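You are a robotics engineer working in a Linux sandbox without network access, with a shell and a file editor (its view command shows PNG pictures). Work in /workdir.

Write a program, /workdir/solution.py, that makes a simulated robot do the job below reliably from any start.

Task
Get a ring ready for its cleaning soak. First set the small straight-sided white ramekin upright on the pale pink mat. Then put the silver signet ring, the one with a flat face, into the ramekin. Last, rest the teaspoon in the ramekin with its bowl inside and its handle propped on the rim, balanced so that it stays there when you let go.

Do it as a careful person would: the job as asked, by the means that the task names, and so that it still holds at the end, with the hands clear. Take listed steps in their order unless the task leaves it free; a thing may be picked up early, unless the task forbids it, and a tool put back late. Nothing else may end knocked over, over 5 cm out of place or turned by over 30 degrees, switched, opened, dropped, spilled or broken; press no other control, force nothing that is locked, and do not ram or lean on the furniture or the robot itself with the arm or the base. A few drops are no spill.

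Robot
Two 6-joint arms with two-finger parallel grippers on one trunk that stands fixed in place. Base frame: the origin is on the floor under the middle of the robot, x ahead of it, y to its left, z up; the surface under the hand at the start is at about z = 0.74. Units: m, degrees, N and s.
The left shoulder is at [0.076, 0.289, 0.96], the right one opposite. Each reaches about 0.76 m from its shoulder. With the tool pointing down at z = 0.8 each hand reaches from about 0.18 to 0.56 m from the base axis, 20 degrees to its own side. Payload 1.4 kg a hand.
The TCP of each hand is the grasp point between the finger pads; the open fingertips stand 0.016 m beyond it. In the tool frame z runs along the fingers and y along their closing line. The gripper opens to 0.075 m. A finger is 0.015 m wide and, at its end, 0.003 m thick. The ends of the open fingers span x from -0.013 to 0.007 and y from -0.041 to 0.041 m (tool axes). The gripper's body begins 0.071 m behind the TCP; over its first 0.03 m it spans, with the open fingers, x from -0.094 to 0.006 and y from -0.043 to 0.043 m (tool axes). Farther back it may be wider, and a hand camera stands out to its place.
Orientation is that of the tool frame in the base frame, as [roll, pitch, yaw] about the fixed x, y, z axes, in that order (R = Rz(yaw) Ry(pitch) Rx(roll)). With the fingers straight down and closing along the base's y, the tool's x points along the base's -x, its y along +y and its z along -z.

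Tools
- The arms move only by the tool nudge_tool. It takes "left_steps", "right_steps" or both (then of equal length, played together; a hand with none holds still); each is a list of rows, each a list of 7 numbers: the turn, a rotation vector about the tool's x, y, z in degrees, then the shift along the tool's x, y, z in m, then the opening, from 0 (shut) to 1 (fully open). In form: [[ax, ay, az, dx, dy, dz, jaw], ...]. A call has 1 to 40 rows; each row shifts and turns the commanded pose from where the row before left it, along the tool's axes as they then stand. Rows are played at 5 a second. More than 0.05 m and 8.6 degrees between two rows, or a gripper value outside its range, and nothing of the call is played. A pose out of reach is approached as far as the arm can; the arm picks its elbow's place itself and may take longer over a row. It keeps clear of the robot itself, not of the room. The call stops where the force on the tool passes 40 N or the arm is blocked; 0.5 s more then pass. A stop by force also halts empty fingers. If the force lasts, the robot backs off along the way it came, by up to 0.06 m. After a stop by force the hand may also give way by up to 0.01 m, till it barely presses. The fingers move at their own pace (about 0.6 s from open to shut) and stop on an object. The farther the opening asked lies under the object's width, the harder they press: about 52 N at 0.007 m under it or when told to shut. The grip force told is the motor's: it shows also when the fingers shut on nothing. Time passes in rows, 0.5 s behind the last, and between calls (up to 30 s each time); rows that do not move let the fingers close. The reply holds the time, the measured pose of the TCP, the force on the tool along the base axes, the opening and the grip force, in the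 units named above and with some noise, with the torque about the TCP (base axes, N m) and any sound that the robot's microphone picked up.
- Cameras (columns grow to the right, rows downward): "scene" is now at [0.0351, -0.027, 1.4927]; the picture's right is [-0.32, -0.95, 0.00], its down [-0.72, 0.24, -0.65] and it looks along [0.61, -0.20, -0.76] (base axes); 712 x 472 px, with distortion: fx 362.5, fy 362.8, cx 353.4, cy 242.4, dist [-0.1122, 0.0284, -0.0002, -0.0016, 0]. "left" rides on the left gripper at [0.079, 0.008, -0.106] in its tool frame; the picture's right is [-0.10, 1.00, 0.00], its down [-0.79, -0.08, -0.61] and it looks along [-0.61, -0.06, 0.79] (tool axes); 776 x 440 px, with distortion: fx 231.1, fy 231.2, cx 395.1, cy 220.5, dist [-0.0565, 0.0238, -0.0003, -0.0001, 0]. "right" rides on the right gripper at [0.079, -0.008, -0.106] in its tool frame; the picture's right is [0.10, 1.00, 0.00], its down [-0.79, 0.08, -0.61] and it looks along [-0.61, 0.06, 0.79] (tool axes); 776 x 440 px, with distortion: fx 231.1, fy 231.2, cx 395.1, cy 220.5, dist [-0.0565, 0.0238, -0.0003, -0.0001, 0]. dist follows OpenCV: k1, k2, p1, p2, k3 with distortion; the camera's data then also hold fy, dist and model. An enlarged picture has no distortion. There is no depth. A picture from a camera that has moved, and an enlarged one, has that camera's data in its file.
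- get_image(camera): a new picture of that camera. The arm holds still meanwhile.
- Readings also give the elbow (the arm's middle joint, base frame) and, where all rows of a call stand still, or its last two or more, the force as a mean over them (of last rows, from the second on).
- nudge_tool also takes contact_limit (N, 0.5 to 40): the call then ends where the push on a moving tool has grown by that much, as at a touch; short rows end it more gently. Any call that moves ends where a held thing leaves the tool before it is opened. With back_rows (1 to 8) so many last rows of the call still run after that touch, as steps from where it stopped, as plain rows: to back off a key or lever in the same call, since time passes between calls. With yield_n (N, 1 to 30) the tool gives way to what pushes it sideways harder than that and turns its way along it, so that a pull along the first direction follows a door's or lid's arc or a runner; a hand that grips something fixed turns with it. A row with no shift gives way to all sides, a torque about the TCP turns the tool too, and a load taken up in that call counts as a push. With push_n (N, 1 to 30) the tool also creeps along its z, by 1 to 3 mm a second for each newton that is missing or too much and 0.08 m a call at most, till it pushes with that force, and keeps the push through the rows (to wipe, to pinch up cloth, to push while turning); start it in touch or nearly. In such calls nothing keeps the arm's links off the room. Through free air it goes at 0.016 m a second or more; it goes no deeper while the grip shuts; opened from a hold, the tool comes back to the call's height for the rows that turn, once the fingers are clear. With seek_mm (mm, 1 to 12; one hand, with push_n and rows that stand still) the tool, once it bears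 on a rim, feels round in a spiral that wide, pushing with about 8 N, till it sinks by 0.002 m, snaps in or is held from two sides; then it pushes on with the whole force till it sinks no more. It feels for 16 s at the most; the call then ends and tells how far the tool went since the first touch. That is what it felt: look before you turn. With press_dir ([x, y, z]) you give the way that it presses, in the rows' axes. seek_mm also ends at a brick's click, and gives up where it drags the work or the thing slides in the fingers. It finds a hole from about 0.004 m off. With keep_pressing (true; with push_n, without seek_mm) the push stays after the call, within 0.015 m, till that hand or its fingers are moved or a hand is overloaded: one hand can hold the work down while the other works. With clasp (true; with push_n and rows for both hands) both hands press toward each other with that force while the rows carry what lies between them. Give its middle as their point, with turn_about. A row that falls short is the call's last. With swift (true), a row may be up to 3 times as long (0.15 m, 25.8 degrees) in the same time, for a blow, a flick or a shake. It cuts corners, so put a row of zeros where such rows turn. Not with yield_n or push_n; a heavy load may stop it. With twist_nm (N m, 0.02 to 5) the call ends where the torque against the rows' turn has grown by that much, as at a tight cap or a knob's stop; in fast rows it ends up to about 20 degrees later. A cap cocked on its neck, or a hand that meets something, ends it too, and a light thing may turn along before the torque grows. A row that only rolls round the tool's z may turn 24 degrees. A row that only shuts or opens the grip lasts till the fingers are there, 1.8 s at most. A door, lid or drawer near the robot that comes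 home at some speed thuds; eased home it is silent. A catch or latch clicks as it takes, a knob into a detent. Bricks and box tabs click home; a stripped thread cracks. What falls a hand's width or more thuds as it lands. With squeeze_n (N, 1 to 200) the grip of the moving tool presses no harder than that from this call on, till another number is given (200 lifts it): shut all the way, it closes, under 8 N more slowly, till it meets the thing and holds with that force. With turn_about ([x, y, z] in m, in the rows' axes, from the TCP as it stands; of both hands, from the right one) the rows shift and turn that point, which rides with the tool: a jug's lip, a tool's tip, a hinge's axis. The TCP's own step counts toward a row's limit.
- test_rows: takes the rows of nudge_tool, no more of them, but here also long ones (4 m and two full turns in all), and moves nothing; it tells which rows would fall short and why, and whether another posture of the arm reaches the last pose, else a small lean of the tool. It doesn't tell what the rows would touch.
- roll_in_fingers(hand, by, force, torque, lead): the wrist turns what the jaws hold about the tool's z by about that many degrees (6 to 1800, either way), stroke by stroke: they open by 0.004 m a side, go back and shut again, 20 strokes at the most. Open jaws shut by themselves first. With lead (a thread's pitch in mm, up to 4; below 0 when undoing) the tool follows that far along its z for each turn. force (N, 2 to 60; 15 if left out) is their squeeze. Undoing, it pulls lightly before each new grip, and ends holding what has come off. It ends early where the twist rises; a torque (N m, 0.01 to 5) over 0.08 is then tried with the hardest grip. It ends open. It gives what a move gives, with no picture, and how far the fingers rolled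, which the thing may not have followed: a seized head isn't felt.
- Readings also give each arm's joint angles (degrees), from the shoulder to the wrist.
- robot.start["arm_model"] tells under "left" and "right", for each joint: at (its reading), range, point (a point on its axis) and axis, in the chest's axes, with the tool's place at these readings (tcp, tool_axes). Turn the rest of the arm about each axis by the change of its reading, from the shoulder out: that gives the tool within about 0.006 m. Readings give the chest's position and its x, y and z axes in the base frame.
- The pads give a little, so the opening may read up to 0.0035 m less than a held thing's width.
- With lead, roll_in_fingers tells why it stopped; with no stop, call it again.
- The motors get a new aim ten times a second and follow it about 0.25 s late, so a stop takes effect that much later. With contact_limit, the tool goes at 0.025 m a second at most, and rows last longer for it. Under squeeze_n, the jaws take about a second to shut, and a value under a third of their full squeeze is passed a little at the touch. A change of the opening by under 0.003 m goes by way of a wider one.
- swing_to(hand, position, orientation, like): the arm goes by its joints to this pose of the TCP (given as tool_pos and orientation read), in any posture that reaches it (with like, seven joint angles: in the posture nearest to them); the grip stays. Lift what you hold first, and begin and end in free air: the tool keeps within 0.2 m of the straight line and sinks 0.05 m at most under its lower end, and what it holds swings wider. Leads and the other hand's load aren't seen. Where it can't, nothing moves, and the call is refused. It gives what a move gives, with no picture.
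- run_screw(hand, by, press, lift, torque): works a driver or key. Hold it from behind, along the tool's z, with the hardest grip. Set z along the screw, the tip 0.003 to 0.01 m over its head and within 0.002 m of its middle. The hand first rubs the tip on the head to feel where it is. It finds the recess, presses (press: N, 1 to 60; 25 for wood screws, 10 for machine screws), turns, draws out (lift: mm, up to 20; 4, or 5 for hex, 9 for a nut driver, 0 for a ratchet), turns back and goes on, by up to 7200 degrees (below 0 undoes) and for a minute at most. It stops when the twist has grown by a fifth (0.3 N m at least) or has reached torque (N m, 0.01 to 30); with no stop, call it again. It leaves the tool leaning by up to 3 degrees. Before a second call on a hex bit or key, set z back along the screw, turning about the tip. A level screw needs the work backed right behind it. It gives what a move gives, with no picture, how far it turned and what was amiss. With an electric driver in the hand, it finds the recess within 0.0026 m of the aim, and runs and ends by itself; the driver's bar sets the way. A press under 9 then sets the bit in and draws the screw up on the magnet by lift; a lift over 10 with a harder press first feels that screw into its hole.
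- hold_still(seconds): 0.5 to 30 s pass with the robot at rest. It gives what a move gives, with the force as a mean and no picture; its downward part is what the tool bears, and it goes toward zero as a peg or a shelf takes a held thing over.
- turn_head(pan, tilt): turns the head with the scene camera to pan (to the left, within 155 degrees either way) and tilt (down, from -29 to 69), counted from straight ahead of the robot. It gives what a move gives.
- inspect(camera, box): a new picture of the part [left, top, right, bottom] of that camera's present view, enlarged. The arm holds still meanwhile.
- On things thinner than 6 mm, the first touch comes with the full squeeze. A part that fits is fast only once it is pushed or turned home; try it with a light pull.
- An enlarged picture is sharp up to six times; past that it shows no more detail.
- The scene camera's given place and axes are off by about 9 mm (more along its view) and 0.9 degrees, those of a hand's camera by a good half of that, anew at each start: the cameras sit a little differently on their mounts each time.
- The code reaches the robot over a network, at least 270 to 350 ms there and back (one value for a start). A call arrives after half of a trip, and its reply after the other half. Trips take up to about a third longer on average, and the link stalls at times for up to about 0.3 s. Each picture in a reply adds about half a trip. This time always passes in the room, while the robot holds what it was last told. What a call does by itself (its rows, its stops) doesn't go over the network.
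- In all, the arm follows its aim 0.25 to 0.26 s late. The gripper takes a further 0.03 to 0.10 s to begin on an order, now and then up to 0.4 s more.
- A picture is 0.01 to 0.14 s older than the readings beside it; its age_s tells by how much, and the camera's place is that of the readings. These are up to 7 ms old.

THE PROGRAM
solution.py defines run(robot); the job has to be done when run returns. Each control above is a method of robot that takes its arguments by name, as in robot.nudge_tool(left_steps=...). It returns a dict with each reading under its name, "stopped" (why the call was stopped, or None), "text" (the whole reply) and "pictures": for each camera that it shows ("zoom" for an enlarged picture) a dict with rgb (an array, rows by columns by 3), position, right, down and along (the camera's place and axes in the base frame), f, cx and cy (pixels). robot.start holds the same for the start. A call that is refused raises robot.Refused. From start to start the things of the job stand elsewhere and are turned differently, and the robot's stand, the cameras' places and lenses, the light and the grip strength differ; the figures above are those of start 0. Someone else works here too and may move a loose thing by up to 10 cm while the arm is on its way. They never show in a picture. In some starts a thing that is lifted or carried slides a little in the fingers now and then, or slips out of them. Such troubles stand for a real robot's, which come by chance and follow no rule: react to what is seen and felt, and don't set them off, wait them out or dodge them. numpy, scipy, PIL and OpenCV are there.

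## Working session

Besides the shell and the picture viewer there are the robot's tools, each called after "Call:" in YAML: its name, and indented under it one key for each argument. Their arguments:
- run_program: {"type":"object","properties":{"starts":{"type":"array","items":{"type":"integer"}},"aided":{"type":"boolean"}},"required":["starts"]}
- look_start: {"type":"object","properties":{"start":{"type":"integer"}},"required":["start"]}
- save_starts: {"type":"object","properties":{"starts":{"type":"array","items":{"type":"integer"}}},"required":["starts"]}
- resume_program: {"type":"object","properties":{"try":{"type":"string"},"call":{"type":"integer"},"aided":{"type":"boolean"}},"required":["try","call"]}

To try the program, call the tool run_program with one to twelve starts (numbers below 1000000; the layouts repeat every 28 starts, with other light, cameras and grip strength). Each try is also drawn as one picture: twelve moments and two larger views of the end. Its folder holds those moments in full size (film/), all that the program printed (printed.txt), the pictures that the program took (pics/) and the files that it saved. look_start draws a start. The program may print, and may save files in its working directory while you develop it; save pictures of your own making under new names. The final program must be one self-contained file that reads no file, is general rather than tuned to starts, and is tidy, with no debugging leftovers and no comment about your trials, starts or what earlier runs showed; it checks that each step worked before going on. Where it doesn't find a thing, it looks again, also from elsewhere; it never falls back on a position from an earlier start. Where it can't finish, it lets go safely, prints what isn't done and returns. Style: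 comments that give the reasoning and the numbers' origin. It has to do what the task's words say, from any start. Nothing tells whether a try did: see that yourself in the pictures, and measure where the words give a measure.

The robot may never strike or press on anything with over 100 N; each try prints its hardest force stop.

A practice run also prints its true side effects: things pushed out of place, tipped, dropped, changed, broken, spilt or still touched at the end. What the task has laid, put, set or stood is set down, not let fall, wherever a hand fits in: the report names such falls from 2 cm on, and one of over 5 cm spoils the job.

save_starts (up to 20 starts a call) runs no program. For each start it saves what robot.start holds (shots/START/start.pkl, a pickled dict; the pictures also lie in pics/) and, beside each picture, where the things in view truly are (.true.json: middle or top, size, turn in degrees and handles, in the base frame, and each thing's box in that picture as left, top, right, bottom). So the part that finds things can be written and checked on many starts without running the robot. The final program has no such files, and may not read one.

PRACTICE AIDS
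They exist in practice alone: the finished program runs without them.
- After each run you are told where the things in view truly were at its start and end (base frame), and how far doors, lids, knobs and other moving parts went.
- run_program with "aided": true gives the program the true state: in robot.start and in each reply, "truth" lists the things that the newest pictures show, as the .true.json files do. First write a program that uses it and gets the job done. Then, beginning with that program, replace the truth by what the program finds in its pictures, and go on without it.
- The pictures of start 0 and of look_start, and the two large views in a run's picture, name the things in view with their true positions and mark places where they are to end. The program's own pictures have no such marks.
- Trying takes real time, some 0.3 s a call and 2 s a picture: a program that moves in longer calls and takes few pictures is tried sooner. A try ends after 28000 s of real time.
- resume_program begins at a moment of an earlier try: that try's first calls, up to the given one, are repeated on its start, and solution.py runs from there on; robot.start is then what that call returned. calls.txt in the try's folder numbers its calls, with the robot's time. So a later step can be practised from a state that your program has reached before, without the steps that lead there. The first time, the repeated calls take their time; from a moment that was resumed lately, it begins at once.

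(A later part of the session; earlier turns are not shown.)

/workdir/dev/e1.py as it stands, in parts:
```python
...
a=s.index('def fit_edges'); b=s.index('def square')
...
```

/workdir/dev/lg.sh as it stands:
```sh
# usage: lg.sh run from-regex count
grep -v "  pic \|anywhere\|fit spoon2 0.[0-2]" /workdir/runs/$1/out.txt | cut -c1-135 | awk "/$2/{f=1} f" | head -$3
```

Call:
run_program:
  starts: [118,146,174,202,230,124,125,126,127]
  aided: true

```text
start 118: the program ran to its end; ended at 219 s after 126 calls; force stops 0; side effects: bead box b was pushed out of place; picture: runs/032_start118/film.png
truly, at the start (base frame, m): bead dish middle [0.219, 0.201, 0.763], turned 152.0 degrees; pink bead mat middle [0.414, 0.064, 0.742], turned 133.0 degrees; silver signet ring middle [0.224, 0.336, 0.748], turned -143.0 degrees; bead spoon middle [0.342, 0.564, 0.747], turned -137.0 degrees; short ruler middle [0.344, 0.01, 0.745], turned 133.0 degrees; blue bead mat middle [0.134, 0.301, 0.742], turned 134.0 degrees; long ruler middle [0.107, 0.275, 0.745], turned 140.0 degrees; silver loop earring middle [0.537, -0.038, 1.122], turned 135.0 degrees; far bead box lid middle [0.487, 0.402, 0.778], turned to -0.0 degrees (shut 0.0, open 115.0); silver disc earring middle [0.55, -0.099, 1.134], turned 135.0 degrees; far bead box middle [0.487, 0.403, 0.758], turned 135.0 degrees; wire script pendant middle [0.564, -0.117, 1.108], turned 135.0 degrees; beaded tassel earring middle [0.567, -0.155, 0.832], turned 135.0 degrees; purple bracelet middle [0.166, 0.654, 0.852], turned 135.0 degrees; branch earring stand middle [0.543, -0.145, 0.966], turned 135.0 degrees; rear top drawer middle [0.478, -0.016, 0.609], slid to 0.0 (shut 0.0, open 0.305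)
truly, at the end (base frame, m): bead dish middle [0.393, 0.075, 0.761], turned 97.0 degrees; pink bead mat middle [0.414, 0.054, 0.742], turned 133.0 degrees; silver signet ring middle [0.39, 0.071, 0.756], turned -115.0 degrees; bead spoon middle [0.42, 0.103, 0.779], turned -141.0 degrees; blue bead mat middle [0.135, 0.301, 0.742], turned 134.0 degrees; long ruler middle [0.108, 0.275, 0.745], turned 141.0 degrees; purple bracelet middle [0.166, 0.654, 0.852], turned 135.0 degrees; bracelet arm middle [0.184, 0.636, 0.81], turned 135.0 degrees; short ruler middle [0.343, 0.002, 0.745], turned 132.0 degrees; grey bead middle [0.444, 0.268, 0.748], turned 134.0 degrees; grey bead middle [0.452, 0.267, 0.748], turned 165.0 degrees; grey bead middle [0.46, 0.272, 0.748], turned -38.0 degrees; grey bead middle [0.458, 0.255, 0.748], turned -131.0 degrees; grey bead middle [0.464, 0.263, 0.748], turned -83.0 degrees; grey bead middle [0.47, 0.274, 0.748], turned -22.0 degrees; measuring jug middle [-0.127, 0.707, 0.812], turned 75.0 degrees
truly, parts that move: far bead box lid turns from 0 (shut) to 115 (open) degrees: -0 at the start, -0 to -0 on the way, -0 at the end; rear top drawer slides from 0 (shut) to 305 (open) mm: 0 at the start, 0 to 0 on the way, 0 at the end; near bead box lid turns from 0 (shut) to 115 (open) degrees: -0 at the start, -0 to -0 on the way, -0 at the end
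Looking again, as the fingers came down on something beside the ring.
Looking again, as the fingers came down on something beside the ring.
Done: the ramekin is on the pink mat, with the ring in it and the spoon propped on its rim.

start 146: the program ran to its end; ended at 323 s after 196 calls; force stops 0; side effects: none; picture: runs/032_start146/film.png
truly, at the start (base frame, m): bead dish middle [0.219, 0.201, 0.763], turned 152.0 degrees; pink bead mat middle [0.414, 0.064, 0.742], turned 133.0 degrees; silver signet ring middle [0.224, 0.336, 0.748], turned -143.0 degrees; bead spoon middle [0.342, 0.564, 0.747], turned -137.0 degrees; short ruler middle [0.344, 0.01, 0.745], turned 133.0 degrees; far bead box lid middle [0.487, 0.402, 0.778], turned to -0.0 degrees (shut 0.0, open 115.0); far bead box middle [0.487, 0.403, 0.758], turned 135.0 degrees; blue bead mat middle [0.134, 0.301, 0.742], turned 134.0 degrees; purple bracelet middle [0.166, 0.654, 0.852], turned 135.0 degrees; long ruler middle [0.107, 0.275, 0.745], turned 140.0 degrees; silver disc earring middle [0.55, -0.099, 1.134], turned 135.0 degrees; bracelet arm middle [0.184, 0.636, 0.81], turned 135.0 degrees; wire script pendant middle [0.564, -0.117, 1.108], turned 135.0 degrees; beaded tassel earring middle [0.567, -0.155, 0.832], turned 135.0 degrees; near bead box lid middle [0.64, 0.289, 0.778], turned to -0.0 degrees (shut 0.0, open 115.0); branch earring stand middle [0.543, -0.145, 0.966], turned 135.0 degrees
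truly, at the end (base frame, m): bead dish middle [0.395, 0.081, 0.761], turned 107.0 degrees; pink bead mat middle [0.414, 0.061, 0.742], turned 133.0 degrees; silver signet ring middle [0.255, 0.238, 0.748], turned 93.0 degrees; bead spoon middle [0.342, 0.564, 0.747], turned -137.0 degrees; navy blue bead middle [0.383, 0.294, 0.748], turned -68.0 degrees; blue bead mat middle [0.134, 0.301, 0.742], turned 134.0 degrees; navy blue bead middle [0.39, 0.291, 0.748], turned 179.0 degrees; navy blue bead middle [0.39, 0.301, 0.748], turned -25.0 degrees; navy blue bead middle [0.397, 0.288, 0.748], turned 42.0 degrees; navy blue bead middle [0.398, 0.299, 0.748], turned 38.0 degrees; long ruler middle [0.107, 0.275, 0.745], turned 140.0 degrees; navy blue bead middle [0.406, 0.289, 0.748], turned 54.0 degrees; navy blue bead middle [0.406, 0.297, 0.748], turned 56.0 degrees; navy blue bead middle [0.4, 0.312, 0.748], turned 99.0 degrees; navy blue bead middle [0.408, 0.309, 0.748], turned 109.0 degrees; grey bead middle [0.424, 0.27, 0.748], turned 123.0 degrees
truly, parts that move: far bead box lid turns from 0 (shut) to 115 (open) degrees: -0 at the start, -0 to -0 on the way, -0 at the end; near bead box lid turns from 0 (shut) to 115 (open) degrees: -0 at the start, -0 to -0 on the way, -0 at the end; rear top drawer slides from 0 (shut) to 305 (open) mm: 0 at the start, 0 to 0 on the way, 0 at the end
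Looking again, as the fingers came down on something beside the ring.
Looking again, as the fingers came down on something beside the ring.
Looking again, as the fingers came down on something beside the ring.
Looking again, as the fingers came down on something beside the ring.
Looking again, as the fingers came down on something beside the ring.
Looking again, as the fingers came down on something beside the ring.
Looking again, as the fingers came down on something beside the ring.
Looking again, as the fingers came down on something beside the ring.
Looking again, as the ring is not where it was.
CRASH Traceback (most recent call last):
  File "/workdir/dev/spy.py", line 82, in run
    try: run0(R())
         ~~~~^^^^^
  File "solution.py", line 1196, in run
    if job.next_step():
       ~~~~~~~~~~~~~^^
  File "/workdir/dev/spy.py", line 35, in g
    if before: before(*a, **k)
               ~~~~~~^^^^^^^^^
  File "/workdir/dev/spy.py", line 80, in count
    if S['rounds'] > G.get('_ROUNDS', 99): raise RuntimeError('round limit of the trial')
                                           ^^^^^^^^^^^^^^^^^^^^^^^^^^^^^^^^^^^^^^^^^^^^^^
RuntimeError: round limit of the trial

start 174: the program ran to its end; ended at 556 s after 358 calls; force stops 0; side effects: none; picture: runs/032_start174/film.png
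truly, at the start (base frame, m): bead dish middle [0.219, 0.201, 0.763], turned 152.0 degrees; pink bead mat middle [0.414, 0.064, 0.742], turned 133.0 degrees; silver signet ring middle [0.224, 0.336, 0.748], turned -143.0 degrees; bead spoon middle [0.342, 0.564, 0.747], turned -137.0 degrees; short ruler middle [0.344, 0.01, 0.745], turned 133.0 degrees; blue bead mat middle [0.134, 0.301, 0.742], turned 134.0 degrees; silver loop earring middle [0.537, -0.038, 1.122], turned 135.0 degrees; long ruler middle [0.107, 0.275, 0.745], turned 140.0 degrees; far bead box lid middle [0.487, 0.402, 0.778], turned to -0.0 degrees (shut 0.0, open 115.0); silver disc earring middle [0.55, -0.099, 1.134], turned 135.0 degrees; wire script pendant middle [0.564, -0.117, 1.108], turned 135.0 degrees; far bead box middle [0.487, 0.403, 0.758], turned 135.0 degrees; beaded tassel earring middle [0.567, -0.155, 0.832], turned 135.0 degrees; branch earring stand middle [0.543, -0.145, 0.966], turned 135.0 degrees; purple bracelet middle [0.166, 0.654, 0.852], turned 135.0 degrees; rear top drawer middle [0.478, -0.016, 0.609], slid to 0.0 (shut 0.0, open 0.305)
truly, at the end (base frame, m): bead dish middle [0.393, 0.084, 0.761], turned 107.0 degrees; pink bead mat middle [0.414, 0.064, 0.742], turned 133.0 degrees; silver signet ring middle [0.18, 0.282, 0.748], turned -141.0 degrees; bead spoon middle [0.342, 0.564, 0.747], turned -137.0 degrees; blue bead mat middle [0.134, 0.301, 0.742], turned 134.0 degrees; long ruler middle [0.107, 0.275, 0.745], turned 140.0 degrees; bracelet arm middle [0.184, 0.636, 0.81], turned 135.0 degrees; short ruler middle [0.344, 0.01, 0.745], turned 133.0 degrees; far bead box lid middle [0.487, 0.402, 0.778], turned to -0.0 degrees (shut 0.0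, open 115.0); grey bead middle [0.449, 0.283, 0.748], turned -97.0 degrees; grey bead middle [0.456, 0.29, 0.748], turned -32.0 degrees; grey bead middle [0.456, 0.275, 0.748], turned 169.0 degrees; grey bead middle [0.463, 0.283, 0.748], turned 127.0 degrees; far bead box middle [0.487, 0.403, 0.758], turned 135.0 degrees; grey bead middle [0.463, 0.268, 0.748], turned -134.0 degrees; black bead middle [0.487, 0.368, 0.747], turned -37.0 degrees
truly, parts that move: far bead box lid turns from 0 (shut) to 115 (open) degrees: -0 at the start, -0 to -0 on the way, -0 at the end; rear top drawer slides from 0 (shut) to 305 (open) mm: 0 at the start, 0 to 0 on the way, 0 at the end; near bead box lid turns from 0 (shut) to 115 (open) degrees: -0 at the start, -0 to -0 on the way, -0 at the end; silver link turns from 0 (shut) to 75 (open) degrees: 0 at the start, 0 to 0 on the way, 0 at the end; silver link turns from 0 (shut) to 75 (open) degrees: -0 at the start, -0 to -0 on the way, -0 at the end; silver link turns from 0 (shut) to 75 (open) degrees: -0.1 at the start, -0.1 to -0.1 on the way, -0.1 at the end
Looking again, as the ring is not where it was.
Looking again, as the ring is not to be seen.
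Looking again, as the ring is not to be seen.
Looking again, as the ring is not to be seen.
Looking again, as the ring is not to be seen.
Looking again, as the ring is not to be seen.
Looking again, as the ring is not to be seen.
Looking again, as the ring is not to be seen.
Looking again, as the ring is not to be seen.
Looking again, as the ring is not to be seen.
Looking again, as the ring is not to be seen.
CRASH Traceback (most recent call last):
  File "/workdir/dev/spy.py", line 82, in run
    try: run0(R())
         ~~~~^^^^^
  File "solution.py", line 1196, in run
    if job.next_step():
       ~~~~~~~~~~~~~^^
  File "/workdir/dev/spy.py", line 35, in g
    if before: before(*a, **k)
               ~~~~~~^^^^^^^^^
  File "/workdir/dev/spy.py", line 80, in count
    if S['rounds'] > G.get('_ROUNDS', 99): raise RuntimeError('round limit of the trial')
                                           ^^^^^^^^^^^^^^^^^^^^^^^^^^^^^^^^^^^^^^^^^^^^^^
RuntimeError: round limit of the trial

start 202: the program ran to its end; ended at 167 s after 96 calls; force stops 0; side effects: none; picture: runs/032_start202/film.png
truly, at the start (base frame, m): bead dish middle [0.219, 0.201, 0.763], turned 152.0 degrees; pink bead mat middle [0.414, 0.064, 0.742], turned 133.0 degrees; silver signet ring middle [0.224, 0.336, 0.748], turned -143.0 degrees; bead spoon middle [0.342, 0.564, 0.747], turned -137.0 degrees; short ruler middle [0.344, 0.01, 0.745], turned 133.0 degrees; far bead box lid middle [0.487, 0.402, 0.778], turned to -0.0 degrees (shut 0.0, open 115.0); far bead box middle [0.487, 0.403, 0.758], turned 135.0 degrees; silver loop earring middle [0.537, -0.038, 1.122], turned 135.0 degrees; purple bracelet middle [0.166, 0.654, 0.852], turned 135.0 degrees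; blue bead mat middle [0.134, 0.301, 0.742], turned 134.0 degrees; bracelet arm middle [0.184, 0.636, 0.81], turned 135.0 degrees; silver disc earring middle [0.55, -0.099, 1.134], turned 135.0 degrees; long ruler middle [0.107, 0.275, 0.745], turned 140.0 degrees; wire script pendant middle [0.564, -0.117, 1.108], turned 135.0 degrees; beaded tassel earring middle [0.567, -0.155, 0.832], turned 135.0 degrees; branch earring stand middle [0.543, -0.145, 0.966], turned 135.0 degrees
truly, at the end (base frame, m): bead dish middle [0.395, 0.081, 0.761], turned 105.0 degrees; pink bead mat middle [0.414, 0.062, 0.742], turned 133.0 degrees; silver signet ring middle [0.387, 0.081, 0.756], turned -149.0 degrees; bead spoon middle [0.43, 0.099, 0.778], turned -149.0 degrees; blue bead mat middle [0.134, 0.302, 0.742], turned 134.0 degrees; long ruler middle [0.107, 0.275, 0.745], turned 140.0 degrees; bracelet arm middle [0.184, 0.636, 0.81], turned 135.0 degrees; navy blue bead middle [0.382, 0.297, 0.748], turned -60.0 degrees; navy blue bead middle [0.389, 0.306, 0.748], turned -5.0 degrees; navy blue bead middle [0.39, 0.295, 0.748], turned 177.0 degrees; navy blue bead middle [0.397, 0.292, 0.748], turned 43.0 degrees; navy blue bead middle [0.405, 0.299, 0.748], turned 59.0 degrees; navy blue bead middle [0.405, 0.29, 0.748], turned 52.0 degrees; short ruler middle [0.343, 0.009, 0.745], turned 133.0 degrees; grey bead middle [0.426, 0.289, 0.748], turned 125.0 degrees; teal bead jar middle [0.035, 0.742, 0.776], turned 135.0 degrees
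truly, parts that move: far bead box lid turns from 0 (shut) to 115 (open) degrees: -0 at the start, -0 to -0 on the way, -0 at the end; rear top drawer slides from 0 (shut) to 305 (open) mm: 0 at the start, 0 to 0 on the way, 0 at the end; near bead box lid turns from 0 (shut) to 115 (open) degrees: -0 at the start, -0 to -0 on the way, -0 at the end
Done: the ramekin is on the pink mat, with the ring in it and the spoon propped on its rim.

start 230: the program ran to its end; ended at 230 s after 135 calls; force stops 0; side effects: none; picture: runs/032_start230/film.png
truly, at the start (base frame, m): bead dish middle [0.219, 0.201, 0.763], turned 152.0 degrees; pink bead mat middle [0.414, 0.064, 0.742], turned 133.0 degrees; silver signet ring middle [0.224, 0.336, 0.748], turned -143.0 degrees; bead spoon middle [0.342, 0.564, 0.747], turned -137.0 degrees; short ruler middle [0.344, 0.01, 0.745], turned 133.0 degrees; far bead box lid middle [0.487, 0.402, 0.778], turned to -0.0 degrees (shut 0.0, open 115.0); far bead box middle [0.487, 0.403, 0.758], turned 135.0 degrees; blue bead mat middle [0.134, 0.301, 0.742], turned 134.0 degrees; silver loop earring middle [0.537, -0.038, 1.122], turned 135.0 degrees; long ruler middle [0.107, 0.275, 0.745], turned 140.0 degrees; silver disc earring middle [0.55, -0.099, 1.134], turned 135.0 degrees; wire script pendant middle [0.564, -0.117, 1.108], turned 135.0 degrees; purple bracelet middle [0.166, 0.654, 0.852], turned 135.0 degrees; beaded tassel earring middle [0.567, -0.155, 0.832], turned 135.0 degrees; branch earring stand middle [0.543, -0.145, 0.966], turned 135.0 degrees; bracelet arm middle [0.184, 0.636, 0.81], turned 135.0 degrees
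truly, at the end (base frame, m): bead dish middle [0.396, 0.077, 0.761], turned 109.0 degrees; pink bead mat middle [0.414, 0.058, 0.742], turned 133.0 degrees; silver signet ring middle [0.388, 0.075, 0.756], turned 176.0 degrees; bead spoon middle [0.434, 0.086, 0.779], turned -160.0 degrees; blue bead mat middle [0.134, 0.301, 0.742], turned 134.0 degrees; long ruler middle [0.107, 0.275, 0.745], turned 140.0 degrees; bracelet arm middle [0.184, 0.636, 0.81], turned 135.0 degrees; navy blue bead middle [0.387, 0.291, 0.748], turned 178.0 degrees; navy blue bead middle [0.396, 0.298, 0.748], turned 44.0 degrees; navy blue bead middle [0.395, 0.29, 0.748], turned -128.0 degrees; navy blue bead middle [0.404, 0.304, 0.748], turned 113.0 degrees; navy blue bead middle [0.404, 0.296, 0.748], turned 43.0 degrees; navy blue bead middle [0.403, 0.287, 0.748], turned 30.0 degrees; navy blue bead middle [0.411, 0.301, 0.748], turned 95.0 degrees; navy blue bead middle [0.411, 0.292, 0.748], turned 46.0 degrees; navy blue bead middle [0.411, 0.284, 0.748], turned 0.0 degrees
truly, parts that move: far bead box lid turns from 0 (shut) to 115 (open) degrees: -0 at the start, -0 to -0 on the way, -0 at the end; rear top drawer slides from 0 (shut) to 305 (open) mm: 0 at the start, 0 to 0 on the way, 0 at the end; near bead box lid turns from 0 (shut) to 115 (open) degrees: -0 at the start, -0 to -0 on the way, -0 at the end
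Looking again, as the ring is not where it was.
Done: the ramekin is on the pink mat, with the ring in it and the spoon propped on its rim.

start 124: the program ran to its end; ended at 172 s after 106 calls; force stops 0; side effects: none; picture: runs/032_start124/film.png
truly, at the start (base frame, m): bead dish middle [0.39, 0.004, 0.761], turned -136.0 degrees; pink bead mat middle [0.388, -0.248, 0.742], turned 88.0 degrees; silver signet ring middle [0.401, 0.127, 0.748], turned -78.0 degrees; bead spoon middle [0.599, 0.124, 0.747], turned -143.0 degrees; long ruler middle [0.32, 0.118, 0.745], turned 95.0 degrees; blue bead mat middle [0.358, 0.118, 0.742], turned 89.0 degrees; spring bead stopper middle [0.417, 0.2, 0.749], turned 90.0 degrees; spring bead stopper middle [0.417, 0.26, 0.749], turned 90.0 degrees; short ruler middle [0.3, -0.236, 0.745], turned 88.0 degrees; silver loop earring middle [0.403, -0.407, 1.122], turned 90.0 degrees; silver disc earring middle [0.369, -0.459, 1.134], turned 90.0 degrees; wire script pendant middle [0.366, -0.481, 1.108], turned 90.0 degrees; purple bracelet middle [0.63, 0.345, 0.852], turned 90.0 degrees; beaded tassel earring middle [0.341, -0.511, 0.832], turned 90.0 degrees; bracelet arm middle [0.63, 0.32, 0.81], turned 90.0 degrees; branch earring stand middle [0.332, -0.487, 0.966], turned 90.0 degrees
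truly, at the end (base frame, m): bead dish middle [0.388, -0.227, 0.761], turned -75.0 degrees; pink bead mat middle [0.388, -0.248, 0.742], turned 88.0 degrees; silver signet ring middle [0.387, -0.228, 0.756], turned -123.0 degrees; bead spoon middle [0.424, -0.219, 0.778], turned -167.0 degrees; short ruler middle [0.3, -0.236, 0.745], turned 88.0 degrees; spring bead stopper middle [0.417, 0.26, 0.749], turned 90.0 degrees; measuring jug middle [0.46, 0.59, 0.812], turned 30.0 degrees; long ruler middle [0.32, 0.118, 0.745], turned 95.0 degrees; silver loop earring middle [0.403, -0.407, 1.122], turned 90.0 degrees; spring bead stopper middle [0.417, 0.2, 0.749], turned 90.0 degrees; blue bead mat middle [0.358, 0.118, 0.742], turned 89.0 degrees; silver disc earring middle [0.369, -0.459, 1.134], turned 90.0 degrees; wire script pendant middle [0.366, -0.481, 1.108], turned 90.0 degrees
truly, parts that move: silver link turns from 0 (shut) to 75 (open) degrees: -0.1 at the start, -0.1 to -0.1 on the way, -0.1 at the end; far bead box lid turns from 0 (shut) to 115 (open) degrees: -0 at the start, -0 to -0 on the way, -0 at the end; rear top drawer slides from 0 (shut) to 305 (open) mm: 0 at the start, 0 to 0 on the way, 0 at the end; near bead box lid turns from 0 (shut) to 115 (open) degrees: -0 at the start, -0 to -0 on the way, -0 at the end; rear middle drawer slides from 0 (shut) to 305 (open) mm: 0 at the start, 0 to 0 on the way, 0 at the end; silver link turns from 0 (shut) to 75 (open) degrees: -0.1 at the start, -0.1 to -0.1 on the way, -0.1 at the end; silver link turns from 0 (shut) to 75 (open) degrees: 0 at the start, 0 to 0 on the way, 0 at the end
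Done: the ramekin is on the pink mat, with the ring in it and the spoon propped on its rim.

start 125: the program ran to its end; ended at 189 s after 107 calls; force stops 0; side effects: none; picture: runs/032_start125/film.png
truly, at the start (base frame, m): bead dish middle [0.447, 0.034, 0.761], turned -153.0 degrees; pink bead mat middle [0.438, -0.198, 0.742], turned 88.0 degrees; silver signet ring middle [0.427, 0.121, 0.748], turned 143.0 degrees; bead spoon middle [0.602, 0.178, 0.747], turned -140.0 degrees; long ruler middle [0.37, 0.168, 0.745], turned 95.0 degrees; blue bead mat middle [0.408, 0.168, 0.742], turned 89.0 degrees; spring bead stopper middle [0.467, 0.25, 0.749], turned 90.0 degrees; spring bead stopper middle [0.467, 0.31, 0.749], turned 90.0 degrees; short ruler middle [0.35, -0.186, 0.745], turned 88.0 degrees; silver loop earring middle [0.453, -0.357, 1.122], turned 90.0 degrees; silver disc earring middle [0.419, -0.409, 1.134], turned 90.0 degrees; wire script pendant middle [0.416, -0.431, 1.108], turned 90.0 degrees; purple bracelet middle [0.68, 0.395, 0.852], turned 90.0 degrees; bracelet arm middle [0.68, 0.37, 0.81], turned 90.0 degrees; beaded tassel earring middle [0.391, -0.461, 0.832], turned 90.0 degrees; branch earring stand middle [0.382, -0.437, 0.966], turned 90.0 degrees
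truly, at the end (base frame, m): bead dish middle [0.443, -0.179, 0.761], turned -138.0 degrees; pink bead mat middle [0.438, -0.198, 0.742], turned 88.0 degrees; silver signet ring middle [0.438, -0.183, 0.756], turned 99.0 degrees; bead spoon middle [0.48, -0.17, 0.778], turned -165.0 degrees; short ruler middle [0.35, -0.185, 0.745], turned 88.0 degrees; long ruler middle [0.37, 0.168, 0.745], turned 95.0 degrees; spring bead stopper middle [0.467, 0.31, 0.749], turned 90.0 degrees; blue bead mat middle [0.408, 0.168, 0.742], turned 89.0 degrees; spring bead stopper middle [0.467, 0.25, 0.749], turned 90.0 degrees; silver loop earring middle [0.453, -0.357, 1.122], turned 90.0 degrees; branch earring stand middle [0.382, -0.437, 0.966], turned 90.0 degrees; silver disc earring middle [0.419, -0.409, 1.134], turned 90.0 degrees; beaded tassel earring middle [0.391, -0.461, 0.832], turned 90.0 degrees; wire script pendant middle [0.416, -0.431, 1.108], turned 90.0 degrees
truly, parts that move: rear top drawer slides from 0 (shut) to 305 (open) mm: 0 at the start, 0 to 0 on the way, 0 at the end
Looking again, as the ring is not where it was.
Done: the ramekin is on the pink mat, with the ring in it and the spoon propped on its rim.

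start 126: the program ran to its end; ended at 174 s after 94 calls; force stops 0; side effects: none; picture: runs/032_start126/film.png
truly, at the start (base frame, m): bead dish middle [0.45, 0.126, 0.761], turned 178.0 degrees; pink bead mat middle [0.388, -0.198, 0.742], turned 89.0 degrees; silver signet ring middle [0.376, 0.095, 0.748], turned -51.0 degrees; bead spoon middle [0.575, 0.176, 0.747], turned 123.0 degrees; spring bead stopper middle [0.417, 0.25, 0.749], turned 90.0 degrees; blue bead mat middle [0.358, 0.168, 0.742], turned 89.0 degrees; long ruler middle [0.32, 0.168, 0.745], turned 95.0 degrees; short ruler middle [0.3, -0.185, 0.745], turned 88.0 degrees; spring bead stopper middle [0.417, 0.31, 0.749], turned 90.0 degrees; purple bracelet middle [0.63, 0.395, 0.852], turned 90.0 degrees; bracelet arm middle [0.63, 0.37, 0.81], turned 90.0 degrees; beaded tassel earring middle [0.342, -0.461, 0.832], turned 90.0 degrees; branch earring stand middle [0.332, -0.436, 0.966], turned 90.0 degrees; far bead box lid middle [0.679, -0.01, 0.778], turned to -0.0 degrees (shut 0.0, open 115.0); rear top drawer middle [0.377, -0.299, 0.609], slid to 0.0 (shut 0.0, open 0.305); far bead box middle [0.679, -0.009, 0.758], turned 90.0 degrees
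truly, at the end (base frame, m): bead dish middle [0.384, -0.173, 0.761], turned 143.0 degrees; pink bead mat middle [0.388, -0.198, 0.742], turned 88.0 degrees; silver signet ring middle [0.384, -0.172, 0.756], turned -80.0 degrees; bead spoon middle [0.421, -0.166, 0.778], turned -165.0 degrees; short ruler middle [0.3, -0.186, 0.745], turned 88.0 degrees; spring bead stopper middle [0.417, 0.31, 0.749], turned 90.0 degrees; long ruler middle [0.32, 0.168, 0.745], turned 95.0 degrees; silver loop earring middle [0.403, -0.356, 1.122], turned 90.0 degrees; spring bead stopper middle [0.417, 0.25, 0.749], turned 90.0 degrees; blue bead mat middle [0.358, 0.168, 0.742], turned 89.0 degrees; silver disc earring middle [0.369, -0.409, 1.134], turned 90.0 degrees; wire script pendant middle [0.366, -0.431, 1.108], turned 90.0 degrees; branch earring stand middle [0.332, -0.436, 0.966], turned 90.0 degrees; beaded tassel earring middle [0.342, -0.461, 0.832], turned 90.0 degrees; measuring jug middle [0.46, 0.64, 0.812], turned 30.0 degrees
truly, parts that move: far bead box lid turns from 0 (shut) to 115 (open) degrees: -0 at the start, -0 to -0 on the way, -0 at the end; rear top drawer slides from 0 (shut) to 305 (open) mm: 0 at the start, 0 to 0 on the way, 0 at the end; silver link turns from 0 (shut) to 75 (open) degrees: -0.1 at the start, -0.1 to -0.1 on the way, -0.1 at the end
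Done: the ramekin is on the pink mat, with the ring in it and the spoon propped on its rim.

start 127: the program ran to its end; ended at 235 s after 131 calls; force stops 0; side effects: none; picture: runs/032_start127/film.png
truly, at the start (base frame, m): bead dish middle [0.434, -0.014, 0.761], turned 17.0 degrees; pink bead mat middle [0.388, -0.248, 0.742], turned 88.0 degrees; silver signet ring middle [0.396, 0.126, 0.748], turned 171.0 degrees; bead spoon middle [0.567, 0.111, 0.747], turned 139.0 degrees; long ruler middle [0.32, 0.118, 0.745], turned 95.0 degrees; blue bead mat middle [0.358, 0.118, 0.742], turned 89.0 degrees; short ruler middle [0.3, -0.236, 0.745], turned 88.0 degrees; spring bead stopper middle [0.417, 0.2, 0.749], turned 90.0 degrees; spring bead stopper middle [0.417, 0.26, 0.749], turned 90.0 degrees; silver loop earring middle [0.403, -0.407, 1.122], turned 90.0 degrees; silver disc earring middle [0.369, -0.459, 1.134], turned 90.0 degrees; wire script pendant middle [0.366, -0.481, 1.108], turned 90.0 degrees; purple bracelet middle [0.63, 0.345, 0.852], turned 90.0 degrees; far bead box lid middle [0.679, -0.06, 0.778], turned to -0.0 degrees (shut 0.0, open 115.0); beaded tassel earring middle [0.341, -0.511, 0.832], turned 90.0 degrees; branch earring stand middle [0.332, -0.487, 0.966], turned 90.0 degrees
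truly, at the end (base frame, m): bead dish middle [0.39, -0.227, 0.761], turned 48.0 degrees; pink bead mat middle [0.388, -0.248, 0.742], turned 89.0 degrees; silver signet ring middle [0.381, -0.23, 0.756], turned 107.0 degrees; bead spoon middle [0.426, -0.218, 0.778], turned -166.0 degrees; short ruler middle [0.3, -0.236, 0.745], turned 88.0 degrees; spring bead stopper middle [0.417, 0.26, 0.749], turned 90.0 degrees; measuring jug middle [0.46, 0.59, 0.812], turned 30.0 degrees; long ruler middle [0.32, 0.118, 0.745], turned 95.0 degrees; silver loop earring middle [0.403, -0.407, 1.122], turned 90.0 degrees; spring bead stopper middle [0.417, 0.2, 0.749], turned 90.0 degrees; silver disc earring middle [0.369, -0.459, 1.134], turned 90.0 degrees; blue bead mat middle [0.358, 0.118, 0.742], turned 89.0 degrees; wire script pendant middle [0.366, -0.481, 1.108], turned 90.0 degrees
truly, parts that move: far bead box lid turns from 0 (shut) to 115 (open) degrees: -0 at the start, -0 to -0 on the way, -0 at the end; rear top drawer slides from 0 (shut) to 305 (open) mm: 0 at the start, 0 to 0 on the way, 0 at the end
Looking again, as the ring is not in the fingers.
Looking again, as the ring is not where it was.
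Done: the ramekin is on the pink mat, with the ring in it and the spoon propped on its rim.
```

```bash
cd /workdir; cp final_027.py solution.py; grep -n "TRANSFER\|ROUTE\|SETBACK\|touched" runs/032_start118/out.txt | cut -c1-170 | head -24; echo; bash dev/lg.sh 032_start118 "TRANSFER ring" 20 | cut -c1-150
```

```text
13:    9 c5 TRANSFER ramekin (206.9 203.6 744.0 | 0 0 0)
14:    9 c5   ROUTE ramekin ('right', 'hold', '(33.0 -0.0 14.0 | 90 20 0)', 'goal', '(382.2 87.5 744.0 | 315 0 0)')
38:   36 c20   touched (406.7 65.1 757.5 | 45 19 -0) err (1.2 0.9 -0.5 | -0 -1 -0) F [-3.6, -3.3, 3.3]
58:   44 c28 TRANSFER ring (211.4 337.7 744.0 | 0 0 0)
59:   44 c28   ROUTE ring None
60:   44 c28   ROUTE ring ('left', 'hold', '(-5.8 0.0 2.9 | -0 -35 0)', 'goal', '(261.1 246.4 744.0 | 280 0 0)')
71:   60 c35   touched (203.4 340.2 778.5 | -0 -37 -0) err (-2.2 -0.7 31.6 | -0 -2 -0) F [-1.8, -3.2, 18.1]
72:   60 c35   SETBACK in pick_up the fingers came down on something beside the ring
89:   68 c42 TRANSFER ring (210.6 337.9 744.0 | 0 0 0)
90:   68 c42   ROUTE ring None
91:   68 c42   ROUTE ring ('left', 'hold', '(-5.8 0.0 2.9 | -0 -35 0)', 'goal', '(260.8 246.1 744.0 | 280 0 0)')
102:   84 c49   touched (204.8 340.7 777.9 | -0 -37 0) err (-0.7 0.3 31.1 | -0 -2 0) F [-1.3, -3.8, 16.4]
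103:   84 c49   SETBACK in pick_up the fingers came down on something beside the ring
120:   91 c56 TRANSFER ring (211.4 338.2 744.0 | 0 0 0)
121:   91 c56   ROUTE ring None
122:   91 c56   ROUTE ring ('left', 'hold', '(-1.5 -5.6 2.9 | 75 -35 0)', 'goal', '(260.8 246.6 744.0 | 280 0 0)')
134:  109 c65   touched (209.8 332.1 748.5 | 75 -36 0) err (-0.5 -0.5 1.6 | -0 -1 0) F [-1.5, -0.6, 5.7]
148:  121 c73   touched (253.8 246.5 745.4 | -5 -35 -0) err (-1.2 -0.7 -1.4 | 0 -0 -0) F [-1.7, 0.0, 3.8]
168:  130 c81 TRANSFER ring (254.3 242.2 744.0 | 0 0 0)
169:  130 c81   ROUTE ring ('left', 'hold', '(0.2 -0.8 0.5 | -75 5 0)', 'goal', '(380.6 77.8 752.0 | 105 0 0)')
181:  151 c91   touched (259.8 247.2 741.5 | -75 5 -0) err (-0.5 0.3 -3.0 | 0 0 -0) F [-1.7, -0.4, 8.5]
217:  173 c106 TRANSFER spoon (291.6 534.7 740.0 | 43 0 0)
218:  173 c106   ROUTE spoon ('left', 'hold', '(64.0 0.0 -0.0 | 0 0 0)', 'goal', '(377.1 74.8 756.0 | 45 19 0)')
230:  194 c115   touched (333.6 582.4 741.6 | 44 -0 -0) err (-1.1 0.8 1.6 | 0 -0 -0) F [0.2, -0.3, 4.5]

   44 c28 TRANSFER ring (211.4 337.7 744.0 | 0 0 0)
   44 c28   ROUTE ring None
   44 c28   ROUTE ring ('left', 'hold', '(-5.8 0.0 2.9 | -0 -35 0)', 'goal', '(261.1 246.4 744.0 | 280 0 0)')
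   53 c29   move left (206.0 337.3 919.0 | 0 -17 0) err (0.4 -0.4 -1.0 | 0 0 0) F [-4.1, 0.0, -1.1] w 0.075
   55 c30   move left (205.4 337.0 800.4 | -0 -35 0) err (-0.1 -0.6 -1.6 | -0 0 0) F [-4.7, 0.9, 2.0] w 0.075
   55 c31   locate left 79 shift [-7.8  4.8  7. ] skew [ 1.7  3.2 -1.6]
   55 c31   fit ring 0.72 (210.9 339.7 744.0 | 0 0 0)
   56 c32   grip 0.042 -> 0.0419 (209.9 335.6 800.7 | 0 -35 0)
   58 c33   move left (203.4 339.8 776.1 | -0 -36 0) err (-1.6 0.2 9.1 | -0 -1 0) F [-1.3, -2.3, 10.6] w 0.0416
   58 c34   fit ring 0.68 (211.4 340.9 744.0 | 0 0 0)
   60 c35   move left (203.4 340.2 778.5 | -0 -37 -0) err (-2.2 -0.7 22.6 | -0 -2 -0) F [-1.8, -3.2, 18.1] w 0.0413
   60 c35   touched (203.4 340.2 778.5 | -0 -37 -0) err (-2.2 -0.7 31.6 | -0 -2 -0) F [-1.8, -3.2, 18.1]
   60 c35   SETBACK in pick_up the fingers came down on something beside the ring
   62 c36   move left (203.5 340.1 818.6 | -0 -37 0) err (0.2 -0.1 -0.4 | -0 0 0) F [1.1, 0.5, -2.6] w 0.0417
   64 c37   move left (202.1 339.5 919.2 | -0 -19 -0) err (-1.4 -0.6 -0.8 | 0 -0 -0) F [2.3, -1.1, -0.9] w 0.0417
   68 c38   move left (123.0 407.5 955.3 | 60 -0 -0) err (0.4 -0.7 0.3 | -0 -0 -0) F [2.0, 0.9, -0.6] w 0.0199
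   68 c39 BENCH 275 (121.6 302.6 744.0 | 134 0 0) (402.2 67.3 744.0 | 134 0 0)
   68 c40   fit ramekin 0.66 (380.8 86.1 744.0 | 0 0 0)
   68 c41   fit ramekin 0.64 (380.3 86.1 744.0 | 0 0 0)
   68 c41   fit ring 0.18 (391.6 81.9 752.0 | 0 0 0)
```

View /workdir/runs/032_start118/film.png

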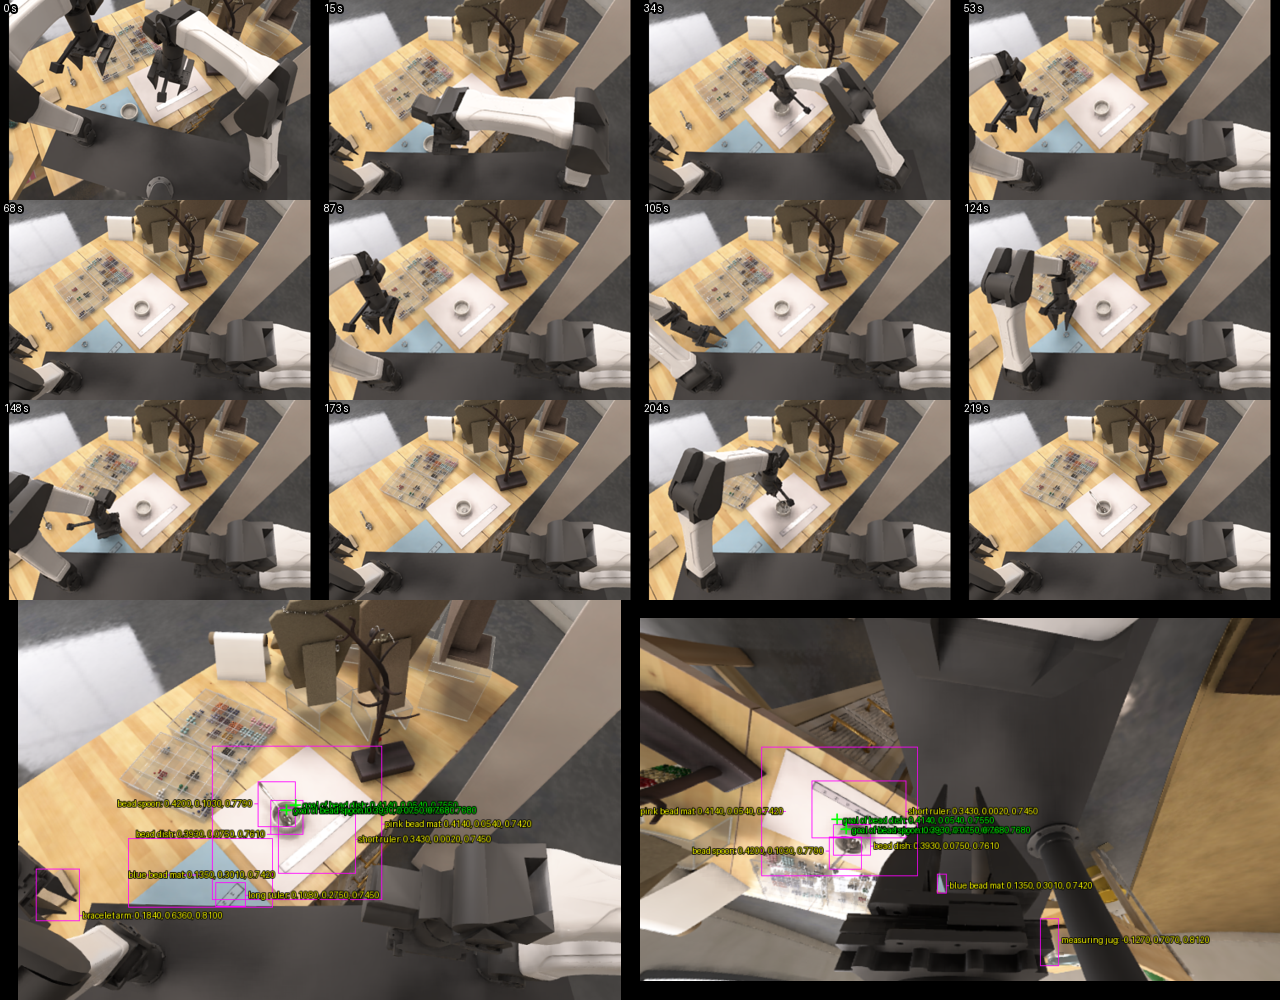

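```bash
cd /workdir; for r in 032_start202 032_start230 032_start146 026_start62 026_start90; do echo $r; grep "ROUTE.*hold" runs/$r/out.txt | cut -c1-130 | head -5; done; python3 - <<'E'
import cv2,glob,numpy as np
rows=[]
for r in ['032_start202','032_start230','026_start62','026_start90']:
    fs=sorted(glob.glob('runs/%s/pics/*_scene.png'%r))[1:]
    fs=(fs+[fs[-1]]*5)[:5]
    ims=[]
    for f in fs:
        im=cv2.imread(f)[60:380,60:460]; im=cv2.resize(im,(300,240)); cv2.putText(im,r[4:]+' '+f[-13:-10],(3,14),0,0.5,(0,0,255),1); ims.append(im)
    rows.append(np.hstack(ims))
cv2.imwrite('v/a.jpg',np.vstack(rows))
E
```

```text
032_start202
    9 c5   ROUTE ramekin ('right', 'hold', '(33.0 -0.0 14.0 | 90 20 0)', 'goal', '(397.1 84.5 744.0 | 315 0 0)')
   44 c28   ROUTE ring ('left', 'hold', '(-1.5 -5.6 2.9 | 75 -35 0)', 'goal', '(256.6 222.6 744.0 | 280 0 0)')
   80 c51   ROUTE ring ('left', 'hold', '(0.2 -0.8 0.5 | -75 5 0)', 'goal', '(397.4 80.7 752.0 | 75 0 0)')
  120 c76   ROUTE spoon ('left', 'hold', '(64.0 0.0 -0.0 | 0 0 0)', 'goal', '(392.8 78.7 756.0 | 30 19 0)')
032_start230
    9 c5   ROUTE ramekin ('right', 'hold', '(33.0 -0.0 14.0 | 90 20 0)', 'goal', '(397.5 81.4 744.0 | 315 0 0)')
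   43 c28   ROUTE ring ('left', 'hold', '(-1.5 -5.6 2.9 | 75 -35 0)', 'goal', '(257.8 240.1 744.0 | 280 0 0)')
   78 c51   ROUTE ring ('left', 'hold', '(0.2 -0.8 0.5 | -75 5 0)', 'goal', '(398.3 75.7 752.0 | 75 0 0)')
  104 c64   ROUTE ring ('left', 'hold', '(-5.6 -1.5 2.9 | 15 -35 0)', 'goal', '(278.3 255.4 744.0 | 300 0 0)')
  145 c89   ROUTE ring ('left', 'hold', '(0.2 -0.8 0.5 | -75 5 0)', 'goal', '(398.6 74.3 752.0 | 75 0 0)')
032_start146
    9 c5   ROUTE ramekin ('right', 'hold', '(33.0 -0.0 14.0 | 90 20 0)', 'goal', '(393.4 96.0 744.0 | 315 0 0)')
   43 c28   ROUTE ring ('left', 'hold', '(-5.8 0.0 2.9 | -0 -35 0)', 'goal', '(253.4 234.7 744.0 | 280 0 0)')
   66 c42   ROUTE ring ('left', 'hold', '(-5.8 0.0 2.9 | -0 -35 0)', 'goal', '(253.1 235.0 744.0 | 280 0 0)')
   89 c56   ROUTE ring ('left', 'hold', '(-5.8 0.0 2.9 | -0 -35 0)', 'goal', '(253.4 234.8 744.0 | 280 0 0)')
  112 c70   ROUTE ring ('left', 'hold', '(-5.8 0.0 2.9 | -0 -35 0)', 'goal', '(252.9 234.6 744.0 | 280 0 0)')
026_start62
    9 c5   ROUTE ramekin ('right', 'hold', '(33.0 -0.0 14.0 | 90 20 0)', 'goal', '(392.8 101.2 744.0 | 315 0 0)')
   45 c28   ROUTE ring ('left', 'hold', '(-1.5 5.6 2.9 | -75 -35 0)', 'goal', '(273.9 281.5 744.0 | 60 0 0)')
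   87 c52   ROUTE ring ('left', 'hold', '(0.9 -3.2 2.1 | -75 20 0)', 'goal', '(393.6 101.1 752.0 | 45 0 0)')
  128 c76   ROUTE spoon ('left', 'hold', '(64.0 0.0 -0.0 | 0 0 0)', 'goal', '(390.5 97.9 756.0 | 45 19 0)')
026_start90
    9 c5   ROUTE ramekin ('right', 'hold', '(33.0 -0.0 14.0 | 90 20 0)', 'goal', '(399.4 79.2 744.0 | 315 0 0)')
   43 c27   ROUTE ring ('left', 'hold', '(0.0 3.3 2.1 | 90 20 0)', 'goal', '(399.9 77.3 752.0 | 240 0 0)')
   83 c52   ROUTE spoon ('left', 'hold', '(64.0 0.0 -0.0 | 0 0 0)', 'goal', '(394.8 75.8 756.0 | 15 19 0)')
```

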